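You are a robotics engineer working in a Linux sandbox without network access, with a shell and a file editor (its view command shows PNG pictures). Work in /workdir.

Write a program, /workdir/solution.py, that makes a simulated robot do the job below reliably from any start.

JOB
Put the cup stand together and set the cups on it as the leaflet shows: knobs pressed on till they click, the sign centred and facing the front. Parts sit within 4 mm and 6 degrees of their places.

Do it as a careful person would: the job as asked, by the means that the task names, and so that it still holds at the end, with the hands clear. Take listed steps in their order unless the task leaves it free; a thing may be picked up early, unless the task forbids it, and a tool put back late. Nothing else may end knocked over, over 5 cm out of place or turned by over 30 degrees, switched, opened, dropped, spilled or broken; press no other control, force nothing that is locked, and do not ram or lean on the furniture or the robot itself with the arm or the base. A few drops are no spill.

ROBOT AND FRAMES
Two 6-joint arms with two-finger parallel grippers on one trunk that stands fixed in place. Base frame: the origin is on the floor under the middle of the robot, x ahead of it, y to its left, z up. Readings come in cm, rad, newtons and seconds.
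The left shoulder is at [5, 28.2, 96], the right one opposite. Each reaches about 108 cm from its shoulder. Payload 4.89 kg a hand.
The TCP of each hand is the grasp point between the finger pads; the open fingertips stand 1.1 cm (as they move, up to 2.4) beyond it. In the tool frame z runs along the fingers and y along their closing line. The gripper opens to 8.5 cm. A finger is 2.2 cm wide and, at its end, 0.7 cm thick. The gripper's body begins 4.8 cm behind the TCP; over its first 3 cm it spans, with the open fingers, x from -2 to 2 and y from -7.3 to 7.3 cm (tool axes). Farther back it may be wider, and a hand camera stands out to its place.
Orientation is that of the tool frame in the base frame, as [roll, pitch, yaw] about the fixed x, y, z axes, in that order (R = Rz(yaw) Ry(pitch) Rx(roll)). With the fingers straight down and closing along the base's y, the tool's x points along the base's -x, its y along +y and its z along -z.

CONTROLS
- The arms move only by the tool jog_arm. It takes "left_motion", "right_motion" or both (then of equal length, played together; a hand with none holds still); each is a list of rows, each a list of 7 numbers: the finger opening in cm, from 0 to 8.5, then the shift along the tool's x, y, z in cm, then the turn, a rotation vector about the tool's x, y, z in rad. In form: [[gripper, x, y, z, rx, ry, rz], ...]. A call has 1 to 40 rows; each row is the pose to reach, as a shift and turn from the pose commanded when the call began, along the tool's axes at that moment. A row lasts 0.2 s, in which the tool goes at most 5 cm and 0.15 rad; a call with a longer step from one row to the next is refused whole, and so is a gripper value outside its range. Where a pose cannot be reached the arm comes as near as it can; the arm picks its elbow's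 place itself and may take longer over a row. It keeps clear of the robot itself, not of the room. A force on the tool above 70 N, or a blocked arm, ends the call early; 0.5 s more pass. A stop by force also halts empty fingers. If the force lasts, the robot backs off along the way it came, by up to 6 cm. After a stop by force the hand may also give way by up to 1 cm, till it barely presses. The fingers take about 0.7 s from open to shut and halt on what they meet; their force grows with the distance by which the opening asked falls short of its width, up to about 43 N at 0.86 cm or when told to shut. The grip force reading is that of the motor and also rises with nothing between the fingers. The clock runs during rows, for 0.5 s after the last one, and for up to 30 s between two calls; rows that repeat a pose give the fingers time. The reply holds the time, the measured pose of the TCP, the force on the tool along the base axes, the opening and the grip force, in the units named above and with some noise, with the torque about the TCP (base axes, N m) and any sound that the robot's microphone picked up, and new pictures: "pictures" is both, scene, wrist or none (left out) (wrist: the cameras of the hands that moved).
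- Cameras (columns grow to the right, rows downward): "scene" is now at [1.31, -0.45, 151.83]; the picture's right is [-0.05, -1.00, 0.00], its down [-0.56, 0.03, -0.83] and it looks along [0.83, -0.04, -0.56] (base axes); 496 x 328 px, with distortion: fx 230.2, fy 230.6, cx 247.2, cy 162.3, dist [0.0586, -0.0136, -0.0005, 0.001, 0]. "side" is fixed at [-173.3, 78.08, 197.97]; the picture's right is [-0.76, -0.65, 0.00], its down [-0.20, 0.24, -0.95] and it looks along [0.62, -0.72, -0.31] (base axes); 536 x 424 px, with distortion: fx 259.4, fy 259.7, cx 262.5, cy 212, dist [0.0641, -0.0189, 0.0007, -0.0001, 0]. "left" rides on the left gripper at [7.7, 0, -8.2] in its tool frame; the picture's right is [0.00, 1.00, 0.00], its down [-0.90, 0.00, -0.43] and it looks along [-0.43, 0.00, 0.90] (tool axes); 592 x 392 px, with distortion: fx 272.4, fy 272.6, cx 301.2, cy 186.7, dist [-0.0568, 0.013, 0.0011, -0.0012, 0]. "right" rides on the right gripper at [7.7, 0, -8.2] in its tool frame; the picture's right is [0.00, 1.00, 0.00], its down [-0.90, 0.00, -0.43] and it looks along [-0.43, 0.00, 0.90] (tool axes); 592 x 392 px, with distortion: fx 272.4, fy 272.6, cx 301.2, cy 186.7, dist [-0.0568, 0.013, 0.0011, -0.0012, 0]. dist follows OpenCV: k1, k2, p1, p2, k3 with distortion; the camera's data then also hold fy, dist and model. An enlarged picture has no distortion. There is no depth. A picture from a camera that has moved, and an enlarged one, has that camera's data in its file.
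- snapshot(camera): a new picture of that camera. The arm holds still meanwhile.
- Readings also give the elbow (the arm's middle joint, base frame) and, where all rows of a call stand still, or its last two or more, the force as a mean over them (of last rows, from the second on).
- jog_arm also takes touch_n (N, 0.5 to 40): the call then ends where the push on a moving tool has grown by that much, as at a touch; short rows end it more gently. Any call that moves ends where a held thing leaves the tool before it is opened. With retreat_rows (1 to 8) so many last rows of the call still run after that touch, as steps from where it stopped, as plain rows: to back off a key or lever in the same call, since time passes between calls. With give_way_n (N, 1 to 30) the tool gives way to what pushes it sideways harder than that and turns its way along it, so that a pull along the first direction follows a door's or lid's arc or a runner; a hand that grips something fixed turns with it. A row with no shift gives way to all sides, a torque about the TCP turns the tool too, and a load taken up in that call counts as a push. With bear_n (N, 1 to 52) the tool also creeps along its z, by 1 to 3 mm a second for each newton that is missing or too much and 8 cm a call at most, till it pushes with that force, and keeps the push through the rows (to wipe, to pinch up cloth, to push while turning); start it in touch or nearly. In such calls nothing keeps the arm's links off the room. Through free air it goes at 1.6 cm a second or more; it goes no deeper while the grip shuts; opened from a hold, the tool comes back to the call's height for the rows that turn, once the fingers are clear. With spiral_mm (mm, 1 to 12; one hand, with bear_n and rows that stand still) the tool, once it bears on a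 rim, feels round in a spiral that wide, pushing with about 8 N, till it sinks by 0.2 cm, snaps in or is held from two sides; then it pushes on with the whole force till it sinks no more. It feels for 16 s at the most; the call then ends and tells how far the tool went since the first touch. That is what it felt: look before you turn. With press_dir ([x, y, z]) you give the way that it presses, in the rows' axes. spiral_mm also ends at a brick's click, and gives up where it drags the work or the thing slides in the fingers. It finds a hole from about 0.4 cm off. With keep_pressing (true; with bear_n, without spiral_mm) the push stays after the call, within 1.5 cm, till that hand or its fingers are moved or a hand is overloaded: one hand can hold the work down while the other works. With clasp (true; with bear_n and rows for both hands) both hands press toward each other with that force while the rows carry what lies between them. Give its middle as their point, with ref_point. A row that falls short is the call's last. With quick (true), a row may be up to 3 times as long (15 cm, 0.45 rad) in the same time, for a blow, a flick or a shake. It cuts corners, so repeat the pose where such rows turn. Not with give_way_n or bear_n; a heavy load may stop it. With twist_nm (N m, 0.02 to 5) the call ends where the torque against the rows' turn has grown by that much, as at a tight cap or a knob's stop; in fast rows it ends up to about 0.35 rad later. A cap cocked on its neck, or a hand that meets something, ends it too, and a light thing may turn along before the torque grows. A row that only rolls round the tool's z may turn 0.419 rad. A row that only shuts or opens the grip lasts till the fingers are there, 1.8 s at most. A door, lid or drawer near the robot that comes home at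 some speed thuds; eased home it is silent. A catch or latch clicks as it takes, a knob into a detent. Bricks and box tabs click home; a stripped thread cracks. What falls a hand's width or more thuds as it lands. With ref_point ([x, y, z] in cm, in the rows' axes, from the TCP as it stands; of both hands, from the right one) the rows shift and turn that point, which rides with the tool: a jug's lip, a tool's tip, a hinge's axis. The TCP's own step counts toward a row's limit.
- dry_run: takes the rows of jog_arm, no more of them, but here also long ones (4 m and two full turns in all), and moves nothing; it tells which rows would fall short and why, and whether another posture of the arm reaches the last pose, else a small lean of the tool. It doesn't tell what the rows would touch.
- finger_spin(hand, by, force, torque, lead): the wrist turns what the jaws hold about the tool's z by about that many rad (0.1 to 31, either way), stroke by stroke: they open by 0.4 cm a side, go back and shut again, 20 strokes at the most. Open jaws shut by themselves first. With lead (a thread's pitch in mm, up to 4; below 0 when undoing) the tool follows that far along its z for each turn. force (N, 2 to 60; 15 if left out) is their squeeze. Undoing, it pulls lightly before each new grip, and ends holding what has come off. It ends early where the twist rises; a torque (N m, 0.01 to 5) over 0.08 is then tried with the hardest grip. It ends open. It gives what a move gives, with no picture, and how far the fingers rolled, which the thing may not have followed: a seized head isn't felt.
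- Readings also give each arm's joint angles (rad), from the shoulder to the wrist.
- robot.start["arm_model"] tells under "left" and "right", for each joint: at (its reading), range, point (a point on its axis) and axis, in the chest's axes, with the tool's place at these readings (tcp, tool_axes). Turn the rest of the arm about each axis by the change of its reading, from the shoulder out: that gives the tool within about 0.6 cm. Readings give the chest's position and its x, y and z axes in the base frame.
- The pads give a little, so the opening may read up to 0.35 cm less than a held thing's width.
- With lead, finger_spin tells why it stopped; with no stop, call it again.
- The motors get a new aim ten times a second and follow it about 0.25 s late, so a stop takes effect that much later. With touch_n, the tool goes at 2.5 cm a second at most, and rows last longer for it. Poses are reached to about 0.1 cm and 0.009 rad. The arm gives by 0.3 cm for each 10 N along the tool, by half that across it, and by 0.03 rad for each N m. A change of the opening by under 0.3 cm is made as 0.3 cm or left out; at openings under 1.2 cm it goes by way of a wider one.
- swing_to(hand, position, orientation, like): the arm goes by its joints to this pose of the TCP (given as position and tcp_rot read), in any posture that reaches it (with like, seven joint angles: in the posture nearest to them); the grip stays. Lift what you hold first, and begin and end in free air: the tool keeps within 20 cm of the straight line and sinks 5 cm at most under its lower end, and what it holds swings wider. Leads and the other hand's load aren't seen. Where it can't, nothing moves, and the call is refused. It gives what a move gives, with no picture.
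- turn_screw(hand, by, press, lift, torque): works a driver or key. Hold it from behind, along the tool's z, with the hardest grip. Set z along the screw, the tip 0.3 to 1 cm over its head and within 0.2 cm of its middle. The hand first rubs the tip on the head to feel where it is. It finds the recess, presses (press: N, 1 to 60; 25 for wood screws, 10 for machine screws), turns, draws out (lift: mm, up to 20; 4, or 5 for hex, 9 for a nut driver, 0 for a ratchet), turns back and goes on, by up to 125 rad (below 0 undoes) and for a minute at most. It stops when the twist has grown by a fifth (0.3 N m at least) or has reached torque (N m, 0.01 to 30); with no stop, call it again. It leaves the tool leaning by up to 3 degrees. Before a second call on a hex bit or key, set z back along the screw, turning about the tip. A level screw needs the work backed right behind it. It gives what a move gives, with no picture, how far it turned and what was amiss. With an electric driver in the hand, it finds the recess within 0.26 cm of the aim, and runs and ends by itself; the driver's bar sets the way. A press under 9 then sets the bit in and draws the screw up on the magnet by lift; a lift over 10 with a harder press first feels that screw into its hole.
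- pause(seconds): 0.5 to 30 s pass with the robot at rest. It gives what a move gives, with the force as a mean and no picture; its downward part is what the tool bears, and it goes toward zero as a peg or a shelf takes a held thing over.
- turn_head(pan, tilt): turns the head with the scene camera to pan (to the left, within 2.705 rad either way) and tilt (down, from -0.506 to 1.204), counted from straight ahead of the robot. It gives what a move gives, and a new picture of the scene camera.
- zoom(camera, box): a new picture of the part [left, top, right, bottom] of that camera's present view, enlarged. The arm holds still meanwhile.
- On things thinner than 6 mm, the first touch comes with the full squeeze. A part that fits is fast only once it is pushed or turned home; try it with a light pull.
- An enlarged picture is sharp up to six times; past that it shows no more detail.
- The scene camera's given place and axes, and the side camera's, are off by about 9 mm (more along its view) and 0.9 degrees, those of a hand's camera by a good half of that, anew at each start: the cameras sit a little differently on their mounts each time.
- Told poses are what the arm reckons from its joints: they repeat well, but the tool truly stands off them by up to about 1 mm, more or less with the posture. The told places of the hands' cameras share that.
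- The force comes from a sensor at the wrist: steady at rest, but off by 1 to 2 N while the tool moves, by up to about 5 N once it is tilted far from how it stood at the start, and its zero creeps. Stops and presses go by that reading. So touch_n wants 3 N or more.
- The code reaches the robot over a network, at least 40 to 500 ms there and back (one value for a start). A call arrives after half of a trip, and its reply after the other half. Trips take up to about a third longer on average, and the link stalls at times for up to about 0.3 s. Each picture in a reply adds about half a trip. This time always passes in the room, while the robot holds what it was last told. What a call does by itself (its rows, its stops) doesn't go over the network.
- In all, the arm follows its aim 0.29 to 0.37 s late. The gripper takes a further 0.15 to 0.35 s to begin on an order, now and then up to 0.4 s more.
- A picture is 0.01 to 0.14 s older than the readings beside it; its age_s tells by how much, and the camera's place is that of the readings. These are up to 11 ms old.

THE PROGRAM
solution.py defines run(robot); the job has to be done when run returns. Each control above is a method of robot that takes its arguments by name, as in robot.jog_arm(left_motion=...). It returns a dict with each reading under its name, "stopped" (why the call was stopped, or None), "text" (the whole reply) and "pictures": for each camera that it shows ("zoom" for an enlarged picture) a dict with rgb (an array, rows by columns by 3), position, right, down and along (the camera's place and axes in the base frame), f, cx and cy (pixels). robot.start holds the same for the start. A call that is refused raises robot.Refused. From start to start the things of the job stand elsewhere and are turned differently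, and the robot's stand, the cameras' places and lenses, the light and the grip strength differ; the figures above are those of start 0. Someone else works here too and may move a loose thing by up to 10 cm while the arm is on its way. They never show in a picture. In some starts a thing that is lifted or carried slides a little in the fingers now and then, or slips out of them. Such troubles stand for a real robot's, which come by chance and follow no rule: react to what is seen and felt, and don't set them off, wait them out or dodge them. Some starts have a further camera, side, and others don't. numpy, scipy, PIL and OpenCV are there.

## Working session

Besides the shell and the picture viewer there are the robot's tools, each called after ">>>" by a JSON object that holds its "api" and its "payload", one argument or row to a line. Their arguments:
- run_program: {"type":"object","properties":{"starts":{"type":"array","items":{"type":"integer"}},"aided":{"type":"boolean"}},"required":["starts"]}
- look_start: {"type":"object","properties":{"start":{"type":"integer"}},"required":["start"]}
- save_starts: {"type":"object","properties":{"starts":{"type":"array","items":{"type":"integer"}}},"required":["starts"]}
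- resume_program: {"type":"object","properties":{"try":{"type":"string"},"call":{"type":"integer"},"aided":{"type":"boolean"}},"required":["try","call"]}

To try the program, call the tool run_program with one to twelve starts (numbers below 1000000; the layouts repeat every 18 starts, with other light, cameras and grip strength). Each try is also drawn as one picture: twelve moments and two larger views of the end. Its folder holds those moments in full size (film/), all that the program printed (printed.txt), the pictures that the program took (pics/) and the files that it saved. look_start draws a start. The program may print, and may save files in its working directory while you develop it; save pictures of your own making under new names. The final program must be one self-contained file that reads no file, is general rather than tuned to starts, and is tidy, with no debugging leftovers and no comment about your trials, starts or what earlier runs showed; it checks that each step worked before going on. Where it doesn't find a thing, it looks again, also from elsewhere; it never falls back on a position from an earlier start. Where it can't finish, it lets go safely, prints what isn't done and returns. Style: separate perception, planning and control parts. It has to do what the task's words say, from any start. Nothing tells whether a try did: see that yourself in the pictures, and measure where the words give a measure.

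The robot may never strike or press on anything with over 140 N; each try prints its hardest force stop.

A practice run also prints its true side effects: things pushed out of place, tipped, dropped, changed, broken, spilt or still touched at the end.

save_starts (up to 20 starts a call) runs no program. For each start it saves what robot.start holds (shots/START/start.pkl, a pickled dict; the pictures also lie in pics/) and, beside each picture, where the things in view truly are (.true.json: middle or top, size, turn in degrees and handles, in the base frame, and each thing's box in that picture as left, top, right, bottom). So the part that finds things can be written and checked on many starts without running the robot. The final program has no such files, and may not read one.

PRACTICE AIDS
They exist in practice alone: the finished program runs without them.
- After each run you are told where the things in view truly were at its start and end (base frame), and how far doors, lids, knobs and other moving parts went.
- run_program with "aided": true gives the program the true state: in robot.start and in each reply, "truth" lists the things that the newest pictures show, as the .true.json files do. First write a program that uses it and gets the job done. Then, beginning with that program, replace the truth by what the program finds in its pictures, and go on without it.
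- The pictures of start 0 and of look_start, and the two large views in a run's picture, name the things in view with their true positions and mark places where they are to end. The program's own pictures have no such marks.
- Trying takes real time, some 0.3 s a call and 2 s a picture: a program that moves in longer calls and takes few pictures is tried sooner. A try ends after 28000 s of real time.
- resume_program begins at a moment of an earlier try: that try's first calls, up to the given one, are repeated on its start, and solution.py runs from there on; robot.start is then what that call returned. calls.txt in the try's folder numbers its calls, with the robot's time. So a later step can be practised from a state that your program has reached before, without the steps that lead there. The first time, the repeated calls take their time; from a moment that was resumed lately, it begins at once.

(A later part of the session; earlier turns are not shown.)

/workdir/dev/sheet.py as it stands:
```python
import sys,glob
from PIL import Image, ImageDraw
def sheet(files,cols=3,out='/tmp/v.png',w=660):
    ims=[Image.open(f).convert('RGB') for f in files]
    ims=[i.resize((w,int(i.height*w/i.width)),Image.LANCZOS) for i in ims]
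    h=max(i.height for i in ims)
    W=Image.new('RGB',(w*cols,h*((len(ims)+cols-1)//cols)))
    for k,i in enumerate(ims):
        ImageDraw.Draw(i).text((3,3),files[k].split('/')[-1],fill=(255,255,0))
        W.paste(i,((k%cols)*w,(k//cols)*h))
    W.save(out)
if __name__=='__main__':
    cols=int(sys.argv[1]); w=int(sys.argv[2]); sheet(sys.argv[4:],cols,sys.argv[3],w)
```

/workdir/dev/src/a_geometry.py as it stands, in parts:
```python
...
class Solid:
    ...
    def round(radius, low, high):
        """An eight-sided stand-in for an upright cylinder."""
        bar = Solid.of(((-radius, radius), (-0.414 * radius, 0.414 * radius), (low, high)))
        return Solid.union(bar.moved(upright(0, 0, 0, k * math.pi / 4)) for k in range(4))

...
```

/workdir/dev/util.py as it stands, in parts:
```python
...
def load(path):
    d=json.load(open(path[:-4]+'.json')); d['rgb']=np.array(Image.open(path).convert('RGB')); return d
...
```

```bash
cd /workdir && cat dev/src/d3_scene.py dev/src/e_arm.py
```

```text
# ---- What is known of the room ----


class Scene:
    """The table, the base, the other things on it and the parts that are in their seats."""

    def __init__(self, height):
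        self.height = height
        self.table = self.centre = self.base = self.leaflet = None
        self.things = []
        self.steps = leaflet_steps()
        self.seats = [seat for step in self.steps for seat in step]

    def stand(self):
        return [self.base] + [seat.part for seat in self.seats if seat.part]

    def others(self, *left_out):
        return [thing for thing in self.things if thing not in left_out]

    def loose(self, seat):
        """The parts that could go into the seat."""
        return [thing for thing in self.others(*self.stand()) if (thing.shape, thing.colour) == (seat.shape, seat.colour)]

    def inset(self, points):
        """How far inside the table's outline the points lie."""
        start, way = self.table, unit(np.roll(self.table, -1, 0) - self.table)
        return ((points[..., None, :2] - start) * way[:, ::-1] * (-1, 1)).sum(-1).min(-1)

    def furniture(self):
        """The table, the leaflet, and the chest that stands back from the table's right front corner."""
        front, right = self.table.min(0)
        solid = Solid.of(((front, 140), (right, 140), (self.height - 5, self.height)),
                         ((front + 26, 140), (right - 100, right - 3.5), (0, self.height + 22)),
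                         ((front + 23, 140), (right - 100, right - 17), (0, self.height + 22)))
        return solid + self.leaflet.solid() if self.leaflet else solid

    def obstacles(self, *left_out):
        return Solid.union([self.furniture()] + [thing.solid() for thing in self.others(*left_out)])

    def open_area(self, *left_out):
        """The cells of the table, round the base, on which no known thing stands."""
        area = (self.inset(GRID) > 0.5) & (np.linalg.norm(GRID - self.centre, axis=2) < 62) & (GRID[..., 0] < 120)
        if self.leaflet:
            area &= ~covered(Solid.of(((-23, 23), (-3, 50), (0, 1))).moved(self.leaflet.pose))
        return area & ~covered(Solid.union(thing.solid() for thing in self.others(*left_out)))


def find_base(survey, scene):
    """The base, roughly: the cameras are not calibrated yet, and it may be taken for turned about."""
    tries = []
    for score, place in survey.candidates([Thing(BASE, np.eye(4))], scene.inset(GRID) > 5, 2):
        for quarter in (0, 1):
            base = Thing(BASE, place @ upright(0, 0, 0, quarter * math.pi / 2))
            support = np.mean([fit([base], [picture], (2, 2, 1, 0, 0, 0.1), 2.0).support for picture in survey.pictures])
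            tries.append((score * support, base))
    return max(tries, key=lambda entry: entry[0])[1]


def calibrate(base, pictures, height_spread):
    """Finds both the base and the camera's place on its hand from that camera's pictures.  Gives the support."""
    hand, tries = pictures[0].hand, []
    first_mount, first_pose = hand.mount, base.pose
    for lift, half_turns in itertools.product((0, 1, -1), (0, 1)):
        hand.mount, base.pose = first_mount, first_pose @ upright(0, 0, lift * height_spread / 2, half_turns * math.pi)
        for slack in (1.6, 0.5):
            match = fit([base], pictures, (2, 2, height_spread, 0, 0, 0.2), slack, mount_spread=(0.6,) * 3 + (0.012,) * 3)
            hand.mount, base.pose = hand.mount @ match.mount, match.motion @ base.pose
        tries.append((match.support, hand.mount, base.pose))
        if half_turns and max(entry[0] for entry in tries) > 0.92:
            break
    support, hand.mount, base.pose = max(tries, key=lambda entry: entry[0])
    return support


def find_leaflet(survey, scene):
    near = np.linalg.norm(GRID - scene.base.pose[:2, 3], axis=2) < 32
    score, place = survey.candidates([Thing(LEAFLET_FOOT, np.eye(4))], near, 1)[0]
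    if score > 0.25:
        return Thing(LEAFLET, place @ upright(0, 0, 0, 0 if place[0, 1] > 0 else math.pi))


def find_parts(survey, scene):
    """Adds to the scene those parts of the kit that it still lacks and that the pictures show."""
    for shape, packed in PACKED.items():
        if not any(thing.shape is shape for thing in scene.things):
            group = [Thing(shape, np.eye(4))] + [Thing(*entry) for entry in packed]
            for _, things in survey.find(group, scene.open_area()):
                scene.things += things
    survey.look_past([thing for thing in scene.things if thing.shape in (SIDE, POST, SIGN)])
    for seat in scene.seats:
        lacking = missing(scene, seat)
        if lacking and seat.shape in (SHELF, KNOB, CUP):
            group = [Thing(seat.shape, np.eye(4), seat.colour)]
            for _, things in survey.find(group, scene.open_area(), lacking):
                scene.things += things


def missing(scene, seat):
    """How many parts of the seat's kind are not accounted for."""
    return sum(other.name == seat.name and not other.part for other in scene.seats) - len(scene.loose(seat))


# =============================================================================
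# PLANNING
# =============================================================================

SLACK = 1.2
CLOSE, ROOMY = 0.7, 3.0


class Arm:
    """What an arm can reach and where its links then are."""

    def __init__(self, side):
        self.shoulder = SHOULDERS[side]
        self.outward = 1 if side == "left" else -1

    def chain(self, position, along):
        """The wrist, the way of its link, the normal of the arm's plane and the forearm's end."""
        wrist = position - HAND_LENGTH * along
        x, y, _ = np.moveaxis(wrist - self.shoulder, -1, 0)
        heading = np.arctan2(y, x) + self.outward * np.arcsin(WRIST_OFFSET / np.maximum(np.hypot(x, y), WRIST_OFFSET))
        normal = np.stack([-np.sin(heading), np.cos(heading), 0 * heading], -1)
        link = unit(np.cross(along, normal))
        return wrist, link, normal, wrist - WRIST_LINK * link + self.outward * WRIST_OFFSET * normal

    def roll(self, poses):
        link = self.chain(poses[..., :3, 3], poses[..., :3, 2])[1]
        return np.arctan2(-(link * poses[..., :3, 1]).sum(-1), -(link * poses[..., :3, 0]).sum(-1))

    def stretch(self, position, along):
        return np.linalg.norm(self.chain(position, along)[3] - self.shoulder, axis=-1)

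    def slack(self, poses):
        """How much farther the arm could stretch; far below zero where the wrist cannot roll so."""
        slack = UPPER_ARM + FOREARM - self.stretch(poses[..., :3, 3], poses[..., :3, 2])
        return np.where(np.abs(self.roll(poses)) > ROLL_LIMIT, -99.0, slack)

    def drawn_in(self, place, slack=SLACK):
        """The pose, brought toward the shoulder as far as is needed to reach it."""
        place = place.copy()
        for _ in range(4):
            over = self.stretch(place[:3, 3], place[:3, 2]) + slack - UPPER_ARM - FOREARM
            place[:2, 3] += max(over, 0) * 1.05 * unit(self.shoulder[:2] - place[:2, 3])
        return place

    def links(self, place):
        """The wrist and the forearm as boxes."""
        wrist, link, normal, end = self.chain(place[:3, 3], place[:3, 2])
        way, span = unit(end - self.shoulder), min(norm(end - self.shoulder), UPPER_ARM + FOREARM)
        ahead = (UPPER_ARM ** 2 - FOREARM ** 2 + span ** 2) / (2 * span)
        elbow = self.shoulder + ahead * way + math.sqrt(max(UPPER_ARM ** 2 - ahead ** 2, 0)) * np.cross(way, normal)
        bend = wrist - WRIST_LINK * link

        def bar(a, b, across, radius):
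            along = unit(b - a)
            frame = np.array([along, across, np.cross(along, across)]).T
            return Solid(pose((a + b) / 2, frame)[None], np.array([[norm(b - a) / 2 + radius + 1, radius, radius]]))

        return bar(bend, wrist, place[:3, 2], 4.0) + bar(end, bend, link, 4.0) + bar(elbow, end, normal, 4.0)

    def glide(self, start, goal, step=1.0):
        """Poses in small steps from one to the other, with the wrist rolling the way that is open."""
        ends = np.array([start, goal])
        rolls = self.roll(ends)
        swing = norm(start[:3, 2] - goal[:3, 2]) + abs(rolls[1] - rolls[0]) + apart(start, goal) / 50
        count = max(1, math.ceil(max(norm(goal[:3, 3] - start[:3, 3]), swing / 0.034) / step))
        share = np.arange(1, count + 1)[:, None] / count
        position = start[:3, 3] + share * (goal[:3, 3] - start[:3, 3])
        along = unit(start[:3, 2] + share * (goal[:3, 2] - start[:3, 2]))
        link = self.chain(position, along)[1]
        roll = rolls[0] + share * (rolls[1] - rolls[0])
        x = -np.cos(roll) * link + np.sin(roll) * np.cross(along, link)
        poses = np.tile(np.eye(4), (count, 1, 1))
        poses[:, :3] = np.stack([x, np.cross(along, x), along, position], -1)
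        return poses

    def clearance(self, place, body, obstacles):
        return (body.moved(place) + self.links(place)).gap(obstacles)

    def route(self, start, goal, body, obstacles):
        """A free way for the hand and its load, as poses that lie closer where it is tight; or None."""
        least = min(CLOSE, *(self.clearance(end, body, obstacles) - 0.15 for end in (start, goal)))
        level = max(start[2, 3], goal[2, 3])
        options = [[]]
        for back, rise in itertools.product((0, 8, 18), (0, 3, 6, 10, 14, 19, 25)):
            over = [self.drawn_in(shift(z=level + rise - end[2, 3]) @ end) for end in (start, goal)]
            options.append(over)
            if back:
                options[-1] = [over[0]] + [shift(-back) @ end for end in over] + [over[1]]
        best, best_cost = None, math.inf
        for stops in sorted(([start, *via, goal] for via in options), key=path_length):
            if path_length(stops) >= best_cost:
                break
            rows, cost = self.walk(stops, body, obstacles, least, best_cost)
            if cost < best_cost:
                best, best_cost = rows, cost
        return best

    def walk(self, stops, body, obstacles, least, budget):
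        """Paces out a path through the stops; its cost grows with its length and its tightness."""
        rows, cost = [], path_length(stops)
        gap = self.clearance(stops[0], body, obstacles)
        for start, goal in zip(stops, stops[1:]):
            poses, k = self.glide(start, goal), -1
            if self.slack(poses).min() < min(SLACK, *self.slack(np.array([stops[0], stops[-1]]))) - 0.4:
                return None, math.inf
            while k < len(poses) - 1:
                stride = int(np.clip(gap, 1, 4))
                k = min(k + stride, len(poses) - 1)
                gap = self.clearance(poses[k], body, obstacles)
                cost += 2 * stride * max(0.0, ROOMY - gap) ** 2
                if gap < least or cost >= budget:
                    return None, math.inf
                rows.append(poses[k])
        return rows, cost


def path_length(stops):
    return sum(norm(b[:3, 3] - a[:3, 3]) for a, b in zip(stops, stops[1:]))
```

```bash
cd /workdir && cat dev/src/f1_grips.py dev/src/g_control.py dev/collect.py dev/off.py dev/t_search.py
```

```text
# ---- Grips ----

TILTS = np.arange(-5, 6) * 0.15
LIFT_OUT = {SIDE: 2.5, POST: 3.5, SIGN: 2.8}
HOVER = 1.3


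@dataclass
class Grip:
    """The tool's pose in a part's frame, the width between the pads there, and how awkward it is."""
    pose: np.ndarray
    width: float
    cost: float

    @property
    def opening(self):
        return min(WIDE, self.width + 1.7)


def pinches(shape):
    """Where an upright part is taken: the point, the tool's yaw, the width, how far the pads go past, a cost."""
    across, along = (math.pi / 2, -math.pi / 2), (0, math.pi)
    if shape is SIDE:
        points = [((0, 4, 8.5), 0), ((0, 4, 9.1), 0.2), ((0, -1.5, 5.2), 1.5)]
        return [(point, yaw, 1.6, 1.8, cost + 3 * (yaw < 0)) for point, cost in points for yaw in across]
    if shape is SHELF:
        return [((x, 0, 0), yaw, 5.6, 0.9, 0.3 * abs(x + 2 * math.cos(yaw))) for x in range(-6, 7, 2) for yaw in along]
    if shape is POST:
        return [((0, 0, z), yaw, 1.6, 1.8, 0.3 * (z - 16) + (yaw in along)) for z in (16.5, 17.5) for yaw in across + along]
    if shape is SIGN:
        return [((x, 0, 3.6), yaw, 0.5, 1.8, 0.25 * abs(x)) for x in range(-6, 7, 2) for yaw in along]
    if shape is KNOB:
        return [((0, 0, 0), 0, 1.8, 0.9, 0)]
    return [((0, 0, 2.9), 0, 5.0, 1.3, 0)]


@functools.cache
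def grips(shape):
    found = []
    for (point, yaw, width, past, cost), tilt in itertools.product(pinches(shape), TILTS):
        point = np.array(point, float)
        point[2] = max(point[2], 0.25 + past * math.cos(tilt) + 1.1 * abs(math.sin(tilt)))
        grip = Grip(hand_pose(point, yaw, tilt) @ shift(z=past - fingertip(width)), width, cost + 5 * abs(tilt - 0.02))
        if gripper(width + 0.8).moved(grip.pose).gap(shape.solid) > 0.25:
            found.append(grip)
    return found


def spins(shape):
    """The turns about the upright axis that leave the part looking the same."""
    return np.array([upright(0, 0, 0, 2 * math.pi * k / shape.symmetry) for k in range(shape.symmetry)])


def strain(arm, poses, rise):
    """How hard it is for the arm to take these poses and to rise from them; infinite where it cannot."""
    slack = np.minimum(arm.slack(poses), arm.slack(shift(z=rise) @ poses))
    return np.where(slack < SLACK, np.inf, 0.6 * np.maximum(5 - slack, 0) + 0.4 * np.abs(arm.roll(poses)))


def tightness(arm, place, body, obstacles, rise):
    """How tight it is for the hand at this pose and on its way up; infinite where it would touch."""
    if arm.clearance(place, body, obstacles) < 0.12:
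        return math.inf
    gap = min(arm.clearance(shift(z=z) @ place, body, obstacles) for z in (1.0, rise))
    return math.inf if gap < 0.3 else 5 * max(1.1 - gap, 0)


@dataclass
class Transfer:
    """A way to take a part and to set it down, with the part's poses at both ends."""
    hand: object
    thing: Thing
    grip: Grip
    start: np.ndarray
    goal: np.ndarray
    cost: float


def best_spin(arm, place, shape, grip, obstacles, rise, budget=math.inf):
    """The easiest of the part's like poses at this place for the grip, and its cost."""
    poses = place @ spins(shape)
    strains = strain(arm, poses @ grip.pose, rise)
    body = gripper(grip.opening) + fingers(grip.width)
    best = None, math.inf
    for k in np.argsort(strains):
        if strains[k] >= min(budget, best[1]):
            break
        cost = strains[k] + tightness(arm, poses[k] @ grip.pose, body, obstacles, rise)
        best = (poses[k], cost) if cost < best[1] else best
    return best


def plan_transfer(scene, hands, things, goal, depth):
    """The easiest way to bring one of the things to the goal, where it goes in so deep; or None."""
    best = None
    for thing in things:
        obstacles, lift = scene.obstacles(thing), LIFT_OUT.get(thing.shape, 3.0)
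        for grip, hand in itertools.product(sorted(grips(thing.shape), key=lambda grip: grip.cost), hands):
            budget = (best.cost if best else math.inf) - grip.cost
            end, setting = best_spin(hand.arm, goal, thing.shape, grip, obstacles, depth + HOVER, budget)
            if setting < budget:
                start, taking = best_spin(hand.arm, thing.pose, thing.shape, grip, obstacles, lift, budget - setting)
                if taking + setting < budget:
                    best = Transfer(hand, thing, grip, start, end, grip.cost + taking + setting)
    return best


# =============================================================================
# CONTROL
# =============================================================================


class Hand:
    """One arm with its gripper and its camera."""

    def __init__(self, robot, side):
        self.robot, self.side, self.arm = robot, side, Arm(side)
        self.grip = WIDE
        self.mount = np.eye(4)
        self.load = self.hold = None
        self.read(robot.start)

    def read(self, reply):
        rotation = Rotation.from_euler("xyz", reply[f"{self.side}_tcp_rot"]).as_matrix()
        self.pose = pose(reply[f"{self.side}_position"], rotation)
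        self.opening = reply[f"{self.side}_opening"]
        self.reply = reply
        if self.load:
            self.load.pose = self.pose @ self.hold

    def body(self):
        """The gripper and what it holds, in the tool's frame."""
        return gripper(self.opening) + (self.load.shape.solid.moved(self.hold) if self.load else Solid.of())

    def jog(self, rows, **options):
        rows = [[float(self.grip), *map(float, row)] for row in rows]
        self.read(self.robot.jog_arm(**{f"{self.side}_motion": rows}, pictures="none", **options))
        return not self.reply["stopped"]

    def follow(self, poses, **options):
        """Goes through the poses, one to a row.  False if something stopped it."""
        poses = list(poses)
        while poses:
            rows = []
            while poses and len(rows) < 40 and (not rows or norm(rows[-1][3:]) < 2.4):
                step = inverse(self.pose) @ poses.pop(0)
                rows.append(np.append(step[:3, 3], turn_vector(step[:3, :3])))
            if not self.jog(rows, **options):
                return False
        return True

    def move(self, goal, step=2.0, **options):
        """Goes straight to the pose, so far in each row."""
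        return self.follow(self.arm.glide(self.pose, goal, step), **options)

    def picture(self, points=None):
        """A new picture from this hand's camera, enlarged around the points if there are any."""
        box = None if points is None else zoom_box(self.robot.start["pictures"][self.side], self.pose @ CAMERA, points)
        if box:
            data = self.robot.zoom(camera=self.side, box=box)["pictures"]["zoom"]
        else:
            data = self.robot.snapshot(camera=self.side)["pictures"][self.side]
        return Picture(data, self, fingers(self.opening).grown(0.3).moved(self.pose))


import pickle
def run(robot):
    hands = {s: Hand(robot, s) for s in ("left", "right")}
    LOG = []
    def keep(h, tag, pts=None):
        p = h.picture(pts); LOG.append(dict(data=p.data, side=h.side, pose=h.pose.copy(), opening=h.opening, tag=tag))
    def go(h, T):
        assert h.move(T, 4.0), h.reply["stopped"]
    T = [t for t in robot.start["truth"] if "stand base" in t["name"]][0]
    base = upright(T["centre"][0], T["centre"][1], 73, math.radians(T["yaw"]))
    for h in hands.values():
        o = h.arm.outward
        go(h, shift(z=112 - h.pose[2, 3]) @ h.pose)
        go(h, hand_pose((58, 42 * o - 5, 114), 0, .25)); keep(h, "survey")
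    for h in hands.values():
        o = h.arm.outward
        go(h, hand_pose((62, 14 * o - 5, 114), 0, .2)); keep(h, "survey")
        for yaw, dist, tilt in ((0, 36, .15), (-1.3 * o, 38, .1), (1.2 * o, 40, .1), (-.6 * o, 42, .6)):
            c = base[:3, 3]
            for lean in np.arange(0, .9, .1):
                way = unit(np.append(c[:2] - h.arm.shoulder[:2], 0))
                R = turn(np.cross(way, UP) * lean) @ hand_pose((0, 0, 0), yaw, tilt)[:3, :3]
                sight = R @ CAMERA[:3, :3] @ unit((0, -.2, 1))
                P = pose(c - dist * sight - R @ CAMERA[:3, 3], R)
                if gripper(WIDE).moved(P).corners()[:, 2].min() < 97:
                    P = pose(P[:3, 3] + sight / sight[2] * (97 - gripper(WIDE).moved(P).corners()[:, 2].min()), R)
                if h.arm.slack(P) > 2: break
            go(h, P); keep(h, "base", apply(base, BASE.corners))
        go(h, hand_pose((52, 42 * o - 5, 114), 0, .25))
    pickle.dump(dict(log=LOG, truth=robot.start["truth"]), open("log.pkl", "wb"))
"""offline helpers"""
import sys, glob, pickle, time, types
from PIL import Image
SRC=''.join(open(f).read() for f in sorted(glob.glob('/workdir/dev/src/*.py')))
exec(compile(SRC,'/tmp/all.py','exec')); open('/tmp/all.py','w').write(SRC)
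np.set_printoptions(precision=2,suppress=True,linewidth=200)
def load_log(path):
    D=pickle.load(open(path,'rb')); hands={s:types.SimpleNamespace(side=s,mount=np.eye(4)) for s in('left','right')}
    pics=[]
    for d in D['log']:
        p=Picture(d['data'],hands[d['side']],fingers(d['opening']).grown(.3).moved(d['pose'])); p.tag=d['tag']; p.tool=d['pose']; pics.append(p)
    return D['truth'],hands,pics
def true_things(truth,z=73):
    out=[]
    for t in truth:
        for key,sh in (('stand base',BASE),('stepped',SIDE),('post',POST),('shelf',SHELF),('sipping cup',CUP),('cup sign',SIGN),('black knob',KNOB)):
            if key in t['name']:
                out.append(Thing(sh,upright(*t['centre'][:2],t['foot_top_z'][0],math.radians(t['yaw'])),t['name'].split()[0] if sh is CUP else ''))
    return out
def overlay(p,things,others=(),k=1.5):
    im=(255*np.clip(p.rgb*(110/p.rgb.mean())/255,0,1)**.8).astype(np.uint8); im=cv2.resize(im,None,fx=k,fy=k,interpolation=cv2.INTER_CUBIC)
    if things:
        r=visible_edges(things,others,p,p.pose[:3,3])
        for u in p.pixels(r[:,MID]) if len(r) else []: cv2.circle(im,tuple(np.round(((u+.5)*k-.5)*16).astype(int)),20,(0,255,0),-1,cv2.LINE_AA,4)
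    return im
def sheet(ims,cols,path='/tmp/s.png',w=None):
    w=w or ims[0].shape[1]; h=int(ims[0].shape[0]*w/ims[0].shape[1])
    ims=[cv2.resize(i,(w,h),interpolation=cv2.INTER_AREA) for i in ims]
    while len(ims)%cols: ims.append(ims[0]*0)
    Image.fromarray(np.vstack([np.hstack(ims[i:i+cols]) for i in range(0,len(ims),cols)])).save(path)
def six(T): return np.r_[T[:3,3],np.degrees(turn_vector(T[:3,:3]))]
def load_scenes():
    out={}; names={s.name:s for s in (BASE,SIDE,SHELF,KNOB,POST,SIGN,CUP,RACK,HOLDER)}
    for k,(table,leaf,things) in pickle.load(open('/workdir/dev/scenes.pkl','rb')).items():
        sc=Scene(73.); sc.table=table; sc.leaflet=Thing(LEAFLET,leaf); sc.things=[Thing(names[n],P.copy(),c) for n,P,c in things]; sc.base=sc.things[0]; sc.centre=sc.base.pose[:2,3].copy()
        for t in sc.things:
            if t.shape is SIGN and t.pose[0,1]<0: t.pose=t.pose@upright(0,0,0,math.pi)
        out[k]=sc
    return out
ARMS=[types.SimpleNamespace(side=s,arm=Arm(s)) for s in('left','right')]
exec(open('/workdir/dev/off.py').read())
ims=[]; OUT={}
for path in sorted(glob.glob('/workdir/runs/010*/log.pkl'))[:int(sys.argv[1])]:
    truth,hands,pics=load_log(path); T=true_things(truth); t0=time.time()
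    S=[p for p in pics if p.tag=='survey']
    sc=Scene(table_height(S))
    for s,h in hands.items():
        h.table_tint=table_tint([p for p in S if p.hand is h],sc.height)
    sv=Survey(S,sc.height); sc.table=sv.table_outline()
    b=[t for t in T if t.shape is BASE][0]
    sc.base=find_base(sv,sc); e0=six(inverse(b.pose)@sc.base.pose)[[0,1,2,5]]; sup=[]
    for h,sp in zip(hands.values(),(2,.1)): sup.append(calibrate(sc.base,[p for p in pics if p.hand is h],sp))
    sc.height=sc.base.pose[2,3]; sc.things=[sc.base]; sc.centre=sc.base.pose[:2,3].copy()
    sv=Survey(S,sc.height); sc.table=sv.table_outline(); sc.leaflet=find_leaflet(sv,sc); find_parts(sv,sc)
    print(path[-11:-8],e0,six(inverse(b.pose)@sc.base.pose)[[0,1,2,5]],np.array(sup),sc.table.min(0),six(sc.leaflet.pose)[[0,1,5]],len(sc.things),'err',max((round(min(apart(t.pose,u.pose) for u in sc.things if u.name==t.name),2),t.name) for t in T),round(time.time()-t0,1))
    OUT[path[-11:-8]]=(sc.table,sc.leaflet.pose,[(t.shape.name,t.pose,t.colour) for t in sc.things])
    ims.append(overlay(S[3],sc.things+[Thing(LEAFLET_FOOT,sc.leaflet.pose)],k=1))
sheet(ims,3)
pickle.dump(OUT,open('/workdir/dev/scenes.pkl','wb'))
```

View /workdir/start0/pics/000_scene.png

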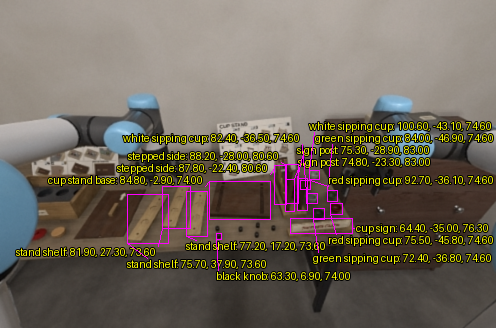

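```bash
cd /workdir && ls pics shots runs/010_start100 runs/010_start100/pics | head -80; cat shots/0/pics/000_scene.true.json | head -c 3500; cat dev/lib0.py dev/exp1.py | head -150
```

```text
pics:

runs/010_start100:
calls.txt
film
film.png
log.pkl
pics
printed.txt
solution.py

runs/010_start100/pics:
000_left.json
000_left.png
000_right.json
000_right.png
000_scene.json
000_scene.png
000_side.json
000_side.png
003_left.json
003_left.png
007_right.json
007_right.png
010_left.json
010_left.png
012_zoom.json
012_zoom.png
015_zoom.json
015_zoom.png
018_zoom.json
018_zoom.png
021_zoom.json
021_zoom.png
025_right.json
025_right.png
027_zoom.json
027_zoom.png
030_zoom.json
030_zoom.png
033_zoom.json
033_zoom.png
036_zoom.json
036_zoom.png

shots:
0
1
10
11
12
13
14
15
16
17
2
3
4
5
6
7
8
9
{"time_s": 0.0, "things": [{"name": "cup stand base", "centre": [84.8, -2.9, 74.0], "size": [27.0, 23.5, 2.0], "yaw": -96.0, "tilt": 0, "foot_top_z": [73.0, 75.0], "box": [209, 181, 270, 219]}, {"name": "stepped side", "centre": [87.8, -22.4, 80.6], "size": [1.6, 18.0, 12.2], "yaw": -86.0, "tilt": 0, "foot_top_z": [74.5, 86.7], "box": [274, 165, 286, 204]}, {"name": "sign post", "centre": [74.8, -23.3, 83.0], "size": [1.6, 1.6, 19.0], "yaw": -86.0, "tilt": 0, "foot_top_z": [73.5, 92.5], "box": [285, 179, 294, 211]}, {"name": "stepped side", "centre": [88.2, -28.0, 80.6], "size": [1.6, 18.0, 12.2], "yaw": -86.0, "tilt": 0, "foot_top_z": [74.5, 86.7], "box": [285, 164, 298, 203]}, {"name": "sign post", "centre": [75.3, -28.9, 83.0], "size": [1.6, 1.6, 19.0], "yaw": -86.0, "tilt": 0, "foot_top_z": [73.5, 92.5], "box": [297, 178, 307, 210]}, {"name": "stand shelf", "centre": [77.2, 17.2, 73.6], "size": [26.0, 5.6, 1.2], "yaw": -1.0, "tilt": 0, "foot_top_z": [73.0, 74.2], "box": [186, 191, 207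, 236]}, {"name": "green sipping cup", "centre": [72.4, -36.8, 74.6], "size": [5.0, 4.9, 3.2], "yaw": -6.0, "tilt": 0, "foot_top_z": [73.0, 76.2], "box": [313, 208, 324, 219]}, {"name": "green sipping cup", "centre": [84.0, -46.9, 74.6], "size": [5.0, 4.9, 3.2], "yaw": -179.0, "tilt": 0, "foot_top_z": [73.0, 76.2], "box": [327, 190, 337, 201]}, {"name": "stand shelf", "centre": [81.9, 27.3, 73.6], "size": [26.0, 5.6, 1.2], "yaw": -4.0, "tilt": 0, "foot_top_z": [73.0, 74.2], "box": [162, 186, 190, 228]}, {"name": "white sipping cup", "centre": [82.4, -36.5, 74.6], "size": [5.0, 4.9, 3.2], "yaw": -169.0, "tilt": 0, "foot_top_z": [73.0, 76.2], "box": [306, 193, 317, 203]}, {"name": "white sipping cup", "centre": [100.6, -43.1, 74.6], "size": [5.0, 4.9, 3.2], "yaw": -2.0, "tilt": 0, "foot_top_z": [73.0, 76.2], "box": [309, 170, 319, 179]}, {"name": "stand shelf", "centre": [75.7, 37.9, 73.6], "size": [26.0, 5.6, 1.2], "yaw": -10.0, "tilt": 0, "foot_top_z": [73.0, 74.2], "box": [127, 194, 168, 243]}, {"name": "red sipping cup", "centre": [92.7, -36.1, 74.6], "size": [5.0, 4.9, 3.2], "yaw": -179.0, "tilt": 0, "foot_top_z": [73.0, 76.2], "box": [300, 180, 310, 189]}, {"name": "red sipping cup", "centre": [75.5, -45.8, 74.6], "size": [5.0, 4.9, 3.2], "yaw": 163.0, "tilt": 0, "foot_top_z": [73.0, 76.2], "box": [330, 203, 342, 214]}, {"name": "cup sign", "centre": [64.4, -35.0, 76.3], "size": [25.0, 0.5, 5.5], "yaw": -85.0, "tilt": 0, "foot_top_z": [73.6, 79.1], "box": [290, 218, 352, 233]}, {"name": "black knob", "centre": [63.3, 6.9, 74.0], "size": [1.8, 1.8, 2.0], "yaw": -104.0, "tilt": 0, "foot_top_z": [73.0, 75.0], "box": [216, 233, 221, 239]}]}import numpy as np, pickle, math
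from scipy.spatial.transform import Rotation as Rot
def rpy(r): return Rot.from_euler('xyz', r).as_matrix()
def Rz(a): return Rot.from_euler('z', a).as_matrix()
def down(yaw=0., tilt=0.):
    return Rz(yaw) @ np.diag([-1.,1,-1]) @ Rot.from_euler('y', tilt).as_matrix()
class Arm:
    def __init__(s, robot, side):
        s.robot=robot; s.side=side; s.grip=8.5; s.take(robot.start)
    def take(s, r):
        s.r=r; s.p=np.array(r[s.side+'_position']); s.R=rpy(r[s.side+'_tcp_rot'])
        s.F=np.array(r[s.side+'_wrist_force']); s.open=r[s.side+'_opening']
        return r
    def go(s, p, R=None, grip=None, step=4., hold=1, **kw):
        R = s.R if R is None else R
        if grip is not None: s.grip=grip
        d=s.R.T@(np.array(p)-s.p); w=Rot.from_matrix(s.R.T@R).as_rotvec()
        n=max(1,int(math.ceil(max(np.linalg.norm(d)/step, np.linalg.norm(w)/0.14))))
        rows=[[s.grip,*(d*k/n),*(w*k/n)] for k in range(1,n+1)]
        rows+= [rows[-1]]*hold
        rows=[[float(v) for v in r] for r in rows]
        kw.setdefault('pictures','none')
        return s.take(s.robot.jog_arm(**{s.side+'_motion':rows}, **kw))
    def look(s, target, dist, yaw=0., tilt=0.):
        R=down(yaw,tilt)
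        cam=np.array(target)-R@np.array([-.4293,0,.9032])*dist
        return s.go(cam-R@np.array([7.7,0,-8.2]),R)
def truth(robot,name):
    return [t for t in robot.start['truth'] if name in t['name']]
LOG=[]
def shot(a,tag,box=None):
    r=a.robot.zoom(camera=a.side,box=box) if box else a.robot.snapshot(camera=a.side)
    d=dict(r['pictures']['zoom' if box else a.side]); d.update(tag=tag,side=a.side,p=a.p.copy(),R=a.R.copy(),open=a.open,keys=[k for k in r],q=a.r[a.side+'_joint angles'])
    LOG.append(d); return d
def zoomto(a,tag,P,margin=8):
    Rc=a.R@np.array([[0,-.9032,-.4293],[1,0,0],[0,-.4293,.9032]]); pc=a.p+a.R@[7.7,0,-8.15]
    q=(np.array(P)-pc)@Rc; u=272.4*q[:,:2]/q[:,2:]+[301.2,186.7]
    lo=np.maximum(u.min(0)-margin,0); hi=np.minimum(u.max(0)+margin,[591,391])
    return shot(a,tag,[int(lo[0]),int(lo[1]),int(hi[0]),int(hi[1])])
def corners(t):
    s=np.array(t['size'])/2
    return np.array([[i,j,k] for i in(-1,1) for j in(-1,1) for k in(-1,1)])*s@Rz(math.radians(t['yaw'])).T+t['centre']
def save(): pickle.dump(LOG,open('log.pkl','wb'))
def run(robot):
    np.set_printoptions(precision=3,suppress=True,linewidth=200)
    A=Arm(robot,'right'); L=Arm(robot,'left')
    by=math.radians(-95.51); B=frame(84.769,-2.909,73,by)
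    S=frame(87.71,-22.32,74.5,-1.497)
    g=P(0,4,9.0)
    R1=down(-1.497+math.pi/2,-.15)
    A.go(S(*g)+[-3,0,18],R1,grip=3.2); A.go(S(*g)+[0,0,6],R1); A.go(S(*g),R1,step=1,touch_n=6); rep(A,'at',S(*g))
    A.go(A.p,R1,grip=0,hold=3); rep(A,'grip',S(*g))
    A.go(A.p+[0,0,3],R1,step=.5); rep(A,'lift',S(*g))
    A.go(A.p+[0,0,8],R1); shot(A,'held')
    R2=down(by+math.pi/2,-.15)
    T=B(10,-1.5+g[1],1.2+g[2])
    A.go(T+[0,0,10],R2); A.go(T+[0,0,1.6],R2); 
    shot(A,'above')
    L.look(B(10,-1.5,2),30,-1.2,-.7); shot(L,'side')
    for dx in (0,.1,-.1,.2,-.2,.3,-.3):
        o=Rz(by)@P(dx,0,0)
        A.go(T+o+[0,0,1.4],R2); rep(A,f'pre {dx}',T,Rz(by))
        A.go(T+o+[0,0,-.3],R2,step=.15,touch_n=5); rep(A,f'  dn {dx}',T,Rz(by))
        A.go(A.p+[0,0,1.2],R2,step=.5)
    for dx,dy in ((.2,0),(-.15,.15),(0,-.2)):
        o=Rz(by)@P(dx,dy,0)
        A.go(T+o+[0,0,1.1],R2); rep(A,f'pre {dx} {dy}',T,Rz(by))
        A.go(A.p,hold=1,bear_n=10,spiral_mm=4,press_dir=[float(v) for v in A.R.T@[0,0,-1]]); rep(A,f'  sp',T,Rz(by)); log(A.r['text'])
        A.go(A.p+[0,0,1.6],R2,step=.5)
    shot(L,'side'); save()
```

```bash
cd /workdir && python dev/sheet.py 2 800 /tmp/s.png runs/010_start100/pics/010_left.png runs/010_start100/pics/025_right.png runs/010_start100/pics/027_zoom.png runs/010_start100/pics/033_zoom.png; cat runs/010_start100/printed.txt | head -30; cat runs/009_start0/calls.txt | head -20
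```

```text
1 3.0 s jog_arm
2 4.8 s jog_arm
3 8.2 s jog_arm
4 9.8 s jog_arm
5 12.0 s jog_arm
6 13.4 s jog_arm
7 13.5 s snapshot
8 15.2 s jog_arm
9 16.8 s jog_arm
10 16.8 s snapshot
11 19.9 s jog_arm
12 20.0 s snapshot
13 21.2 s jog_arm
14 24.5 s jog_arm
15 26.1 s jog_arm
16 27.3 s jog_arm
17 30.4 s jog_arm
18 32.0 s jog_arm
19 33.2 s jog_arm
20 36.4 s jog_arm
```

View /tmp/s.png

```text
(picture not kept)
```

```bash
cd /workdir && python - <<'EOF'
import json,glob
for s in range(18):
    T={}
    for f in glob.glob(f'shots/{s}/pics/*.true.json'):
        for t in json.load(open(f))['things']: T[(t['name'],tuple(t['centre']))]=t
    T=list(T.values())
    b=[t for t in T if 'stand base' in t['name']]; sg=[t for t in T if 'cup sign' in t['name']]
    print(s,[(t['centre'][:2],t['yaw']) for t in b+sg], sorted(tuple(round(v) for v in t['centre'][:2]) for t in T if 'black knob' in t['name']))
EOF
```

```text
0 [([84.8, -2.9], -96.0), ([64.4, -35.0], -85.0)] [(63, 7)]
1 [([88.8, -8.1], -87.0), ([64.4, -40.2], -89.0)] [(72, 2)]
2 [([87.3, -13.7], -92.0), ([67.4, -44.5], -94.0)] [(63, -2)]
3 [([90.0, 3.7], -89.0), ([64.8, -30.0], -88.0)] [(73, 2)]
4 [([87.7, -2.8], -82.0), ([66.3, -33.6], -83.0)] [(70, 8)]
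5 [([94.4, -12.6], -91.0), ([69.8, -44.7], -95.0)] [(73, 1)]
6 [([87.4, -3.2], -98.0), ([67.1, -33.9], -93.0)] [(70, 9)]
7 [([88.0, -6.5], -91.0), ([72.0, -36.0], -91.0)] [(68, 7)]
8 [([86.9, -1.3], -88.0), ([65.4, -33.1], -82.0)] [(71, 7)]
9 [([87.9, -2.0], -5.0), ([63.8, -33.6], -93.0)] [(64, 15)]
10 [([90.5, -7.8], -98.0), ([69.4, -37.2], -85.0)] [(69, -5)]
11 [([83.4, -1.6], -94.0), ([65.0, -35.2], -95.0)] [(64, 11)]
12 [([86.0, -12.7], -84.0), ([66.3, -42.9], -97.0)] [(67, -1)]
13 [([89.9, -0.3], -4.0), ([70.9, -35.8], -93.0)] [(72, 15)]
14 [([94.7, 2.1], -86.0), ([70.6, -30.9], -88.0)] [(79, 6)]
15 [([85.6, -8.8], -91.0), ([65.6, -38.4], -91.0)] [(64, -1)]
16 [([93.2, -7.9], -79.0), ([70.8, -40.2], -99.0)] [(68, 5)]
17 [([85.4, -2.3], -84.0), ([65.2, -35.7], -92.0)] [(68, 9)]
```

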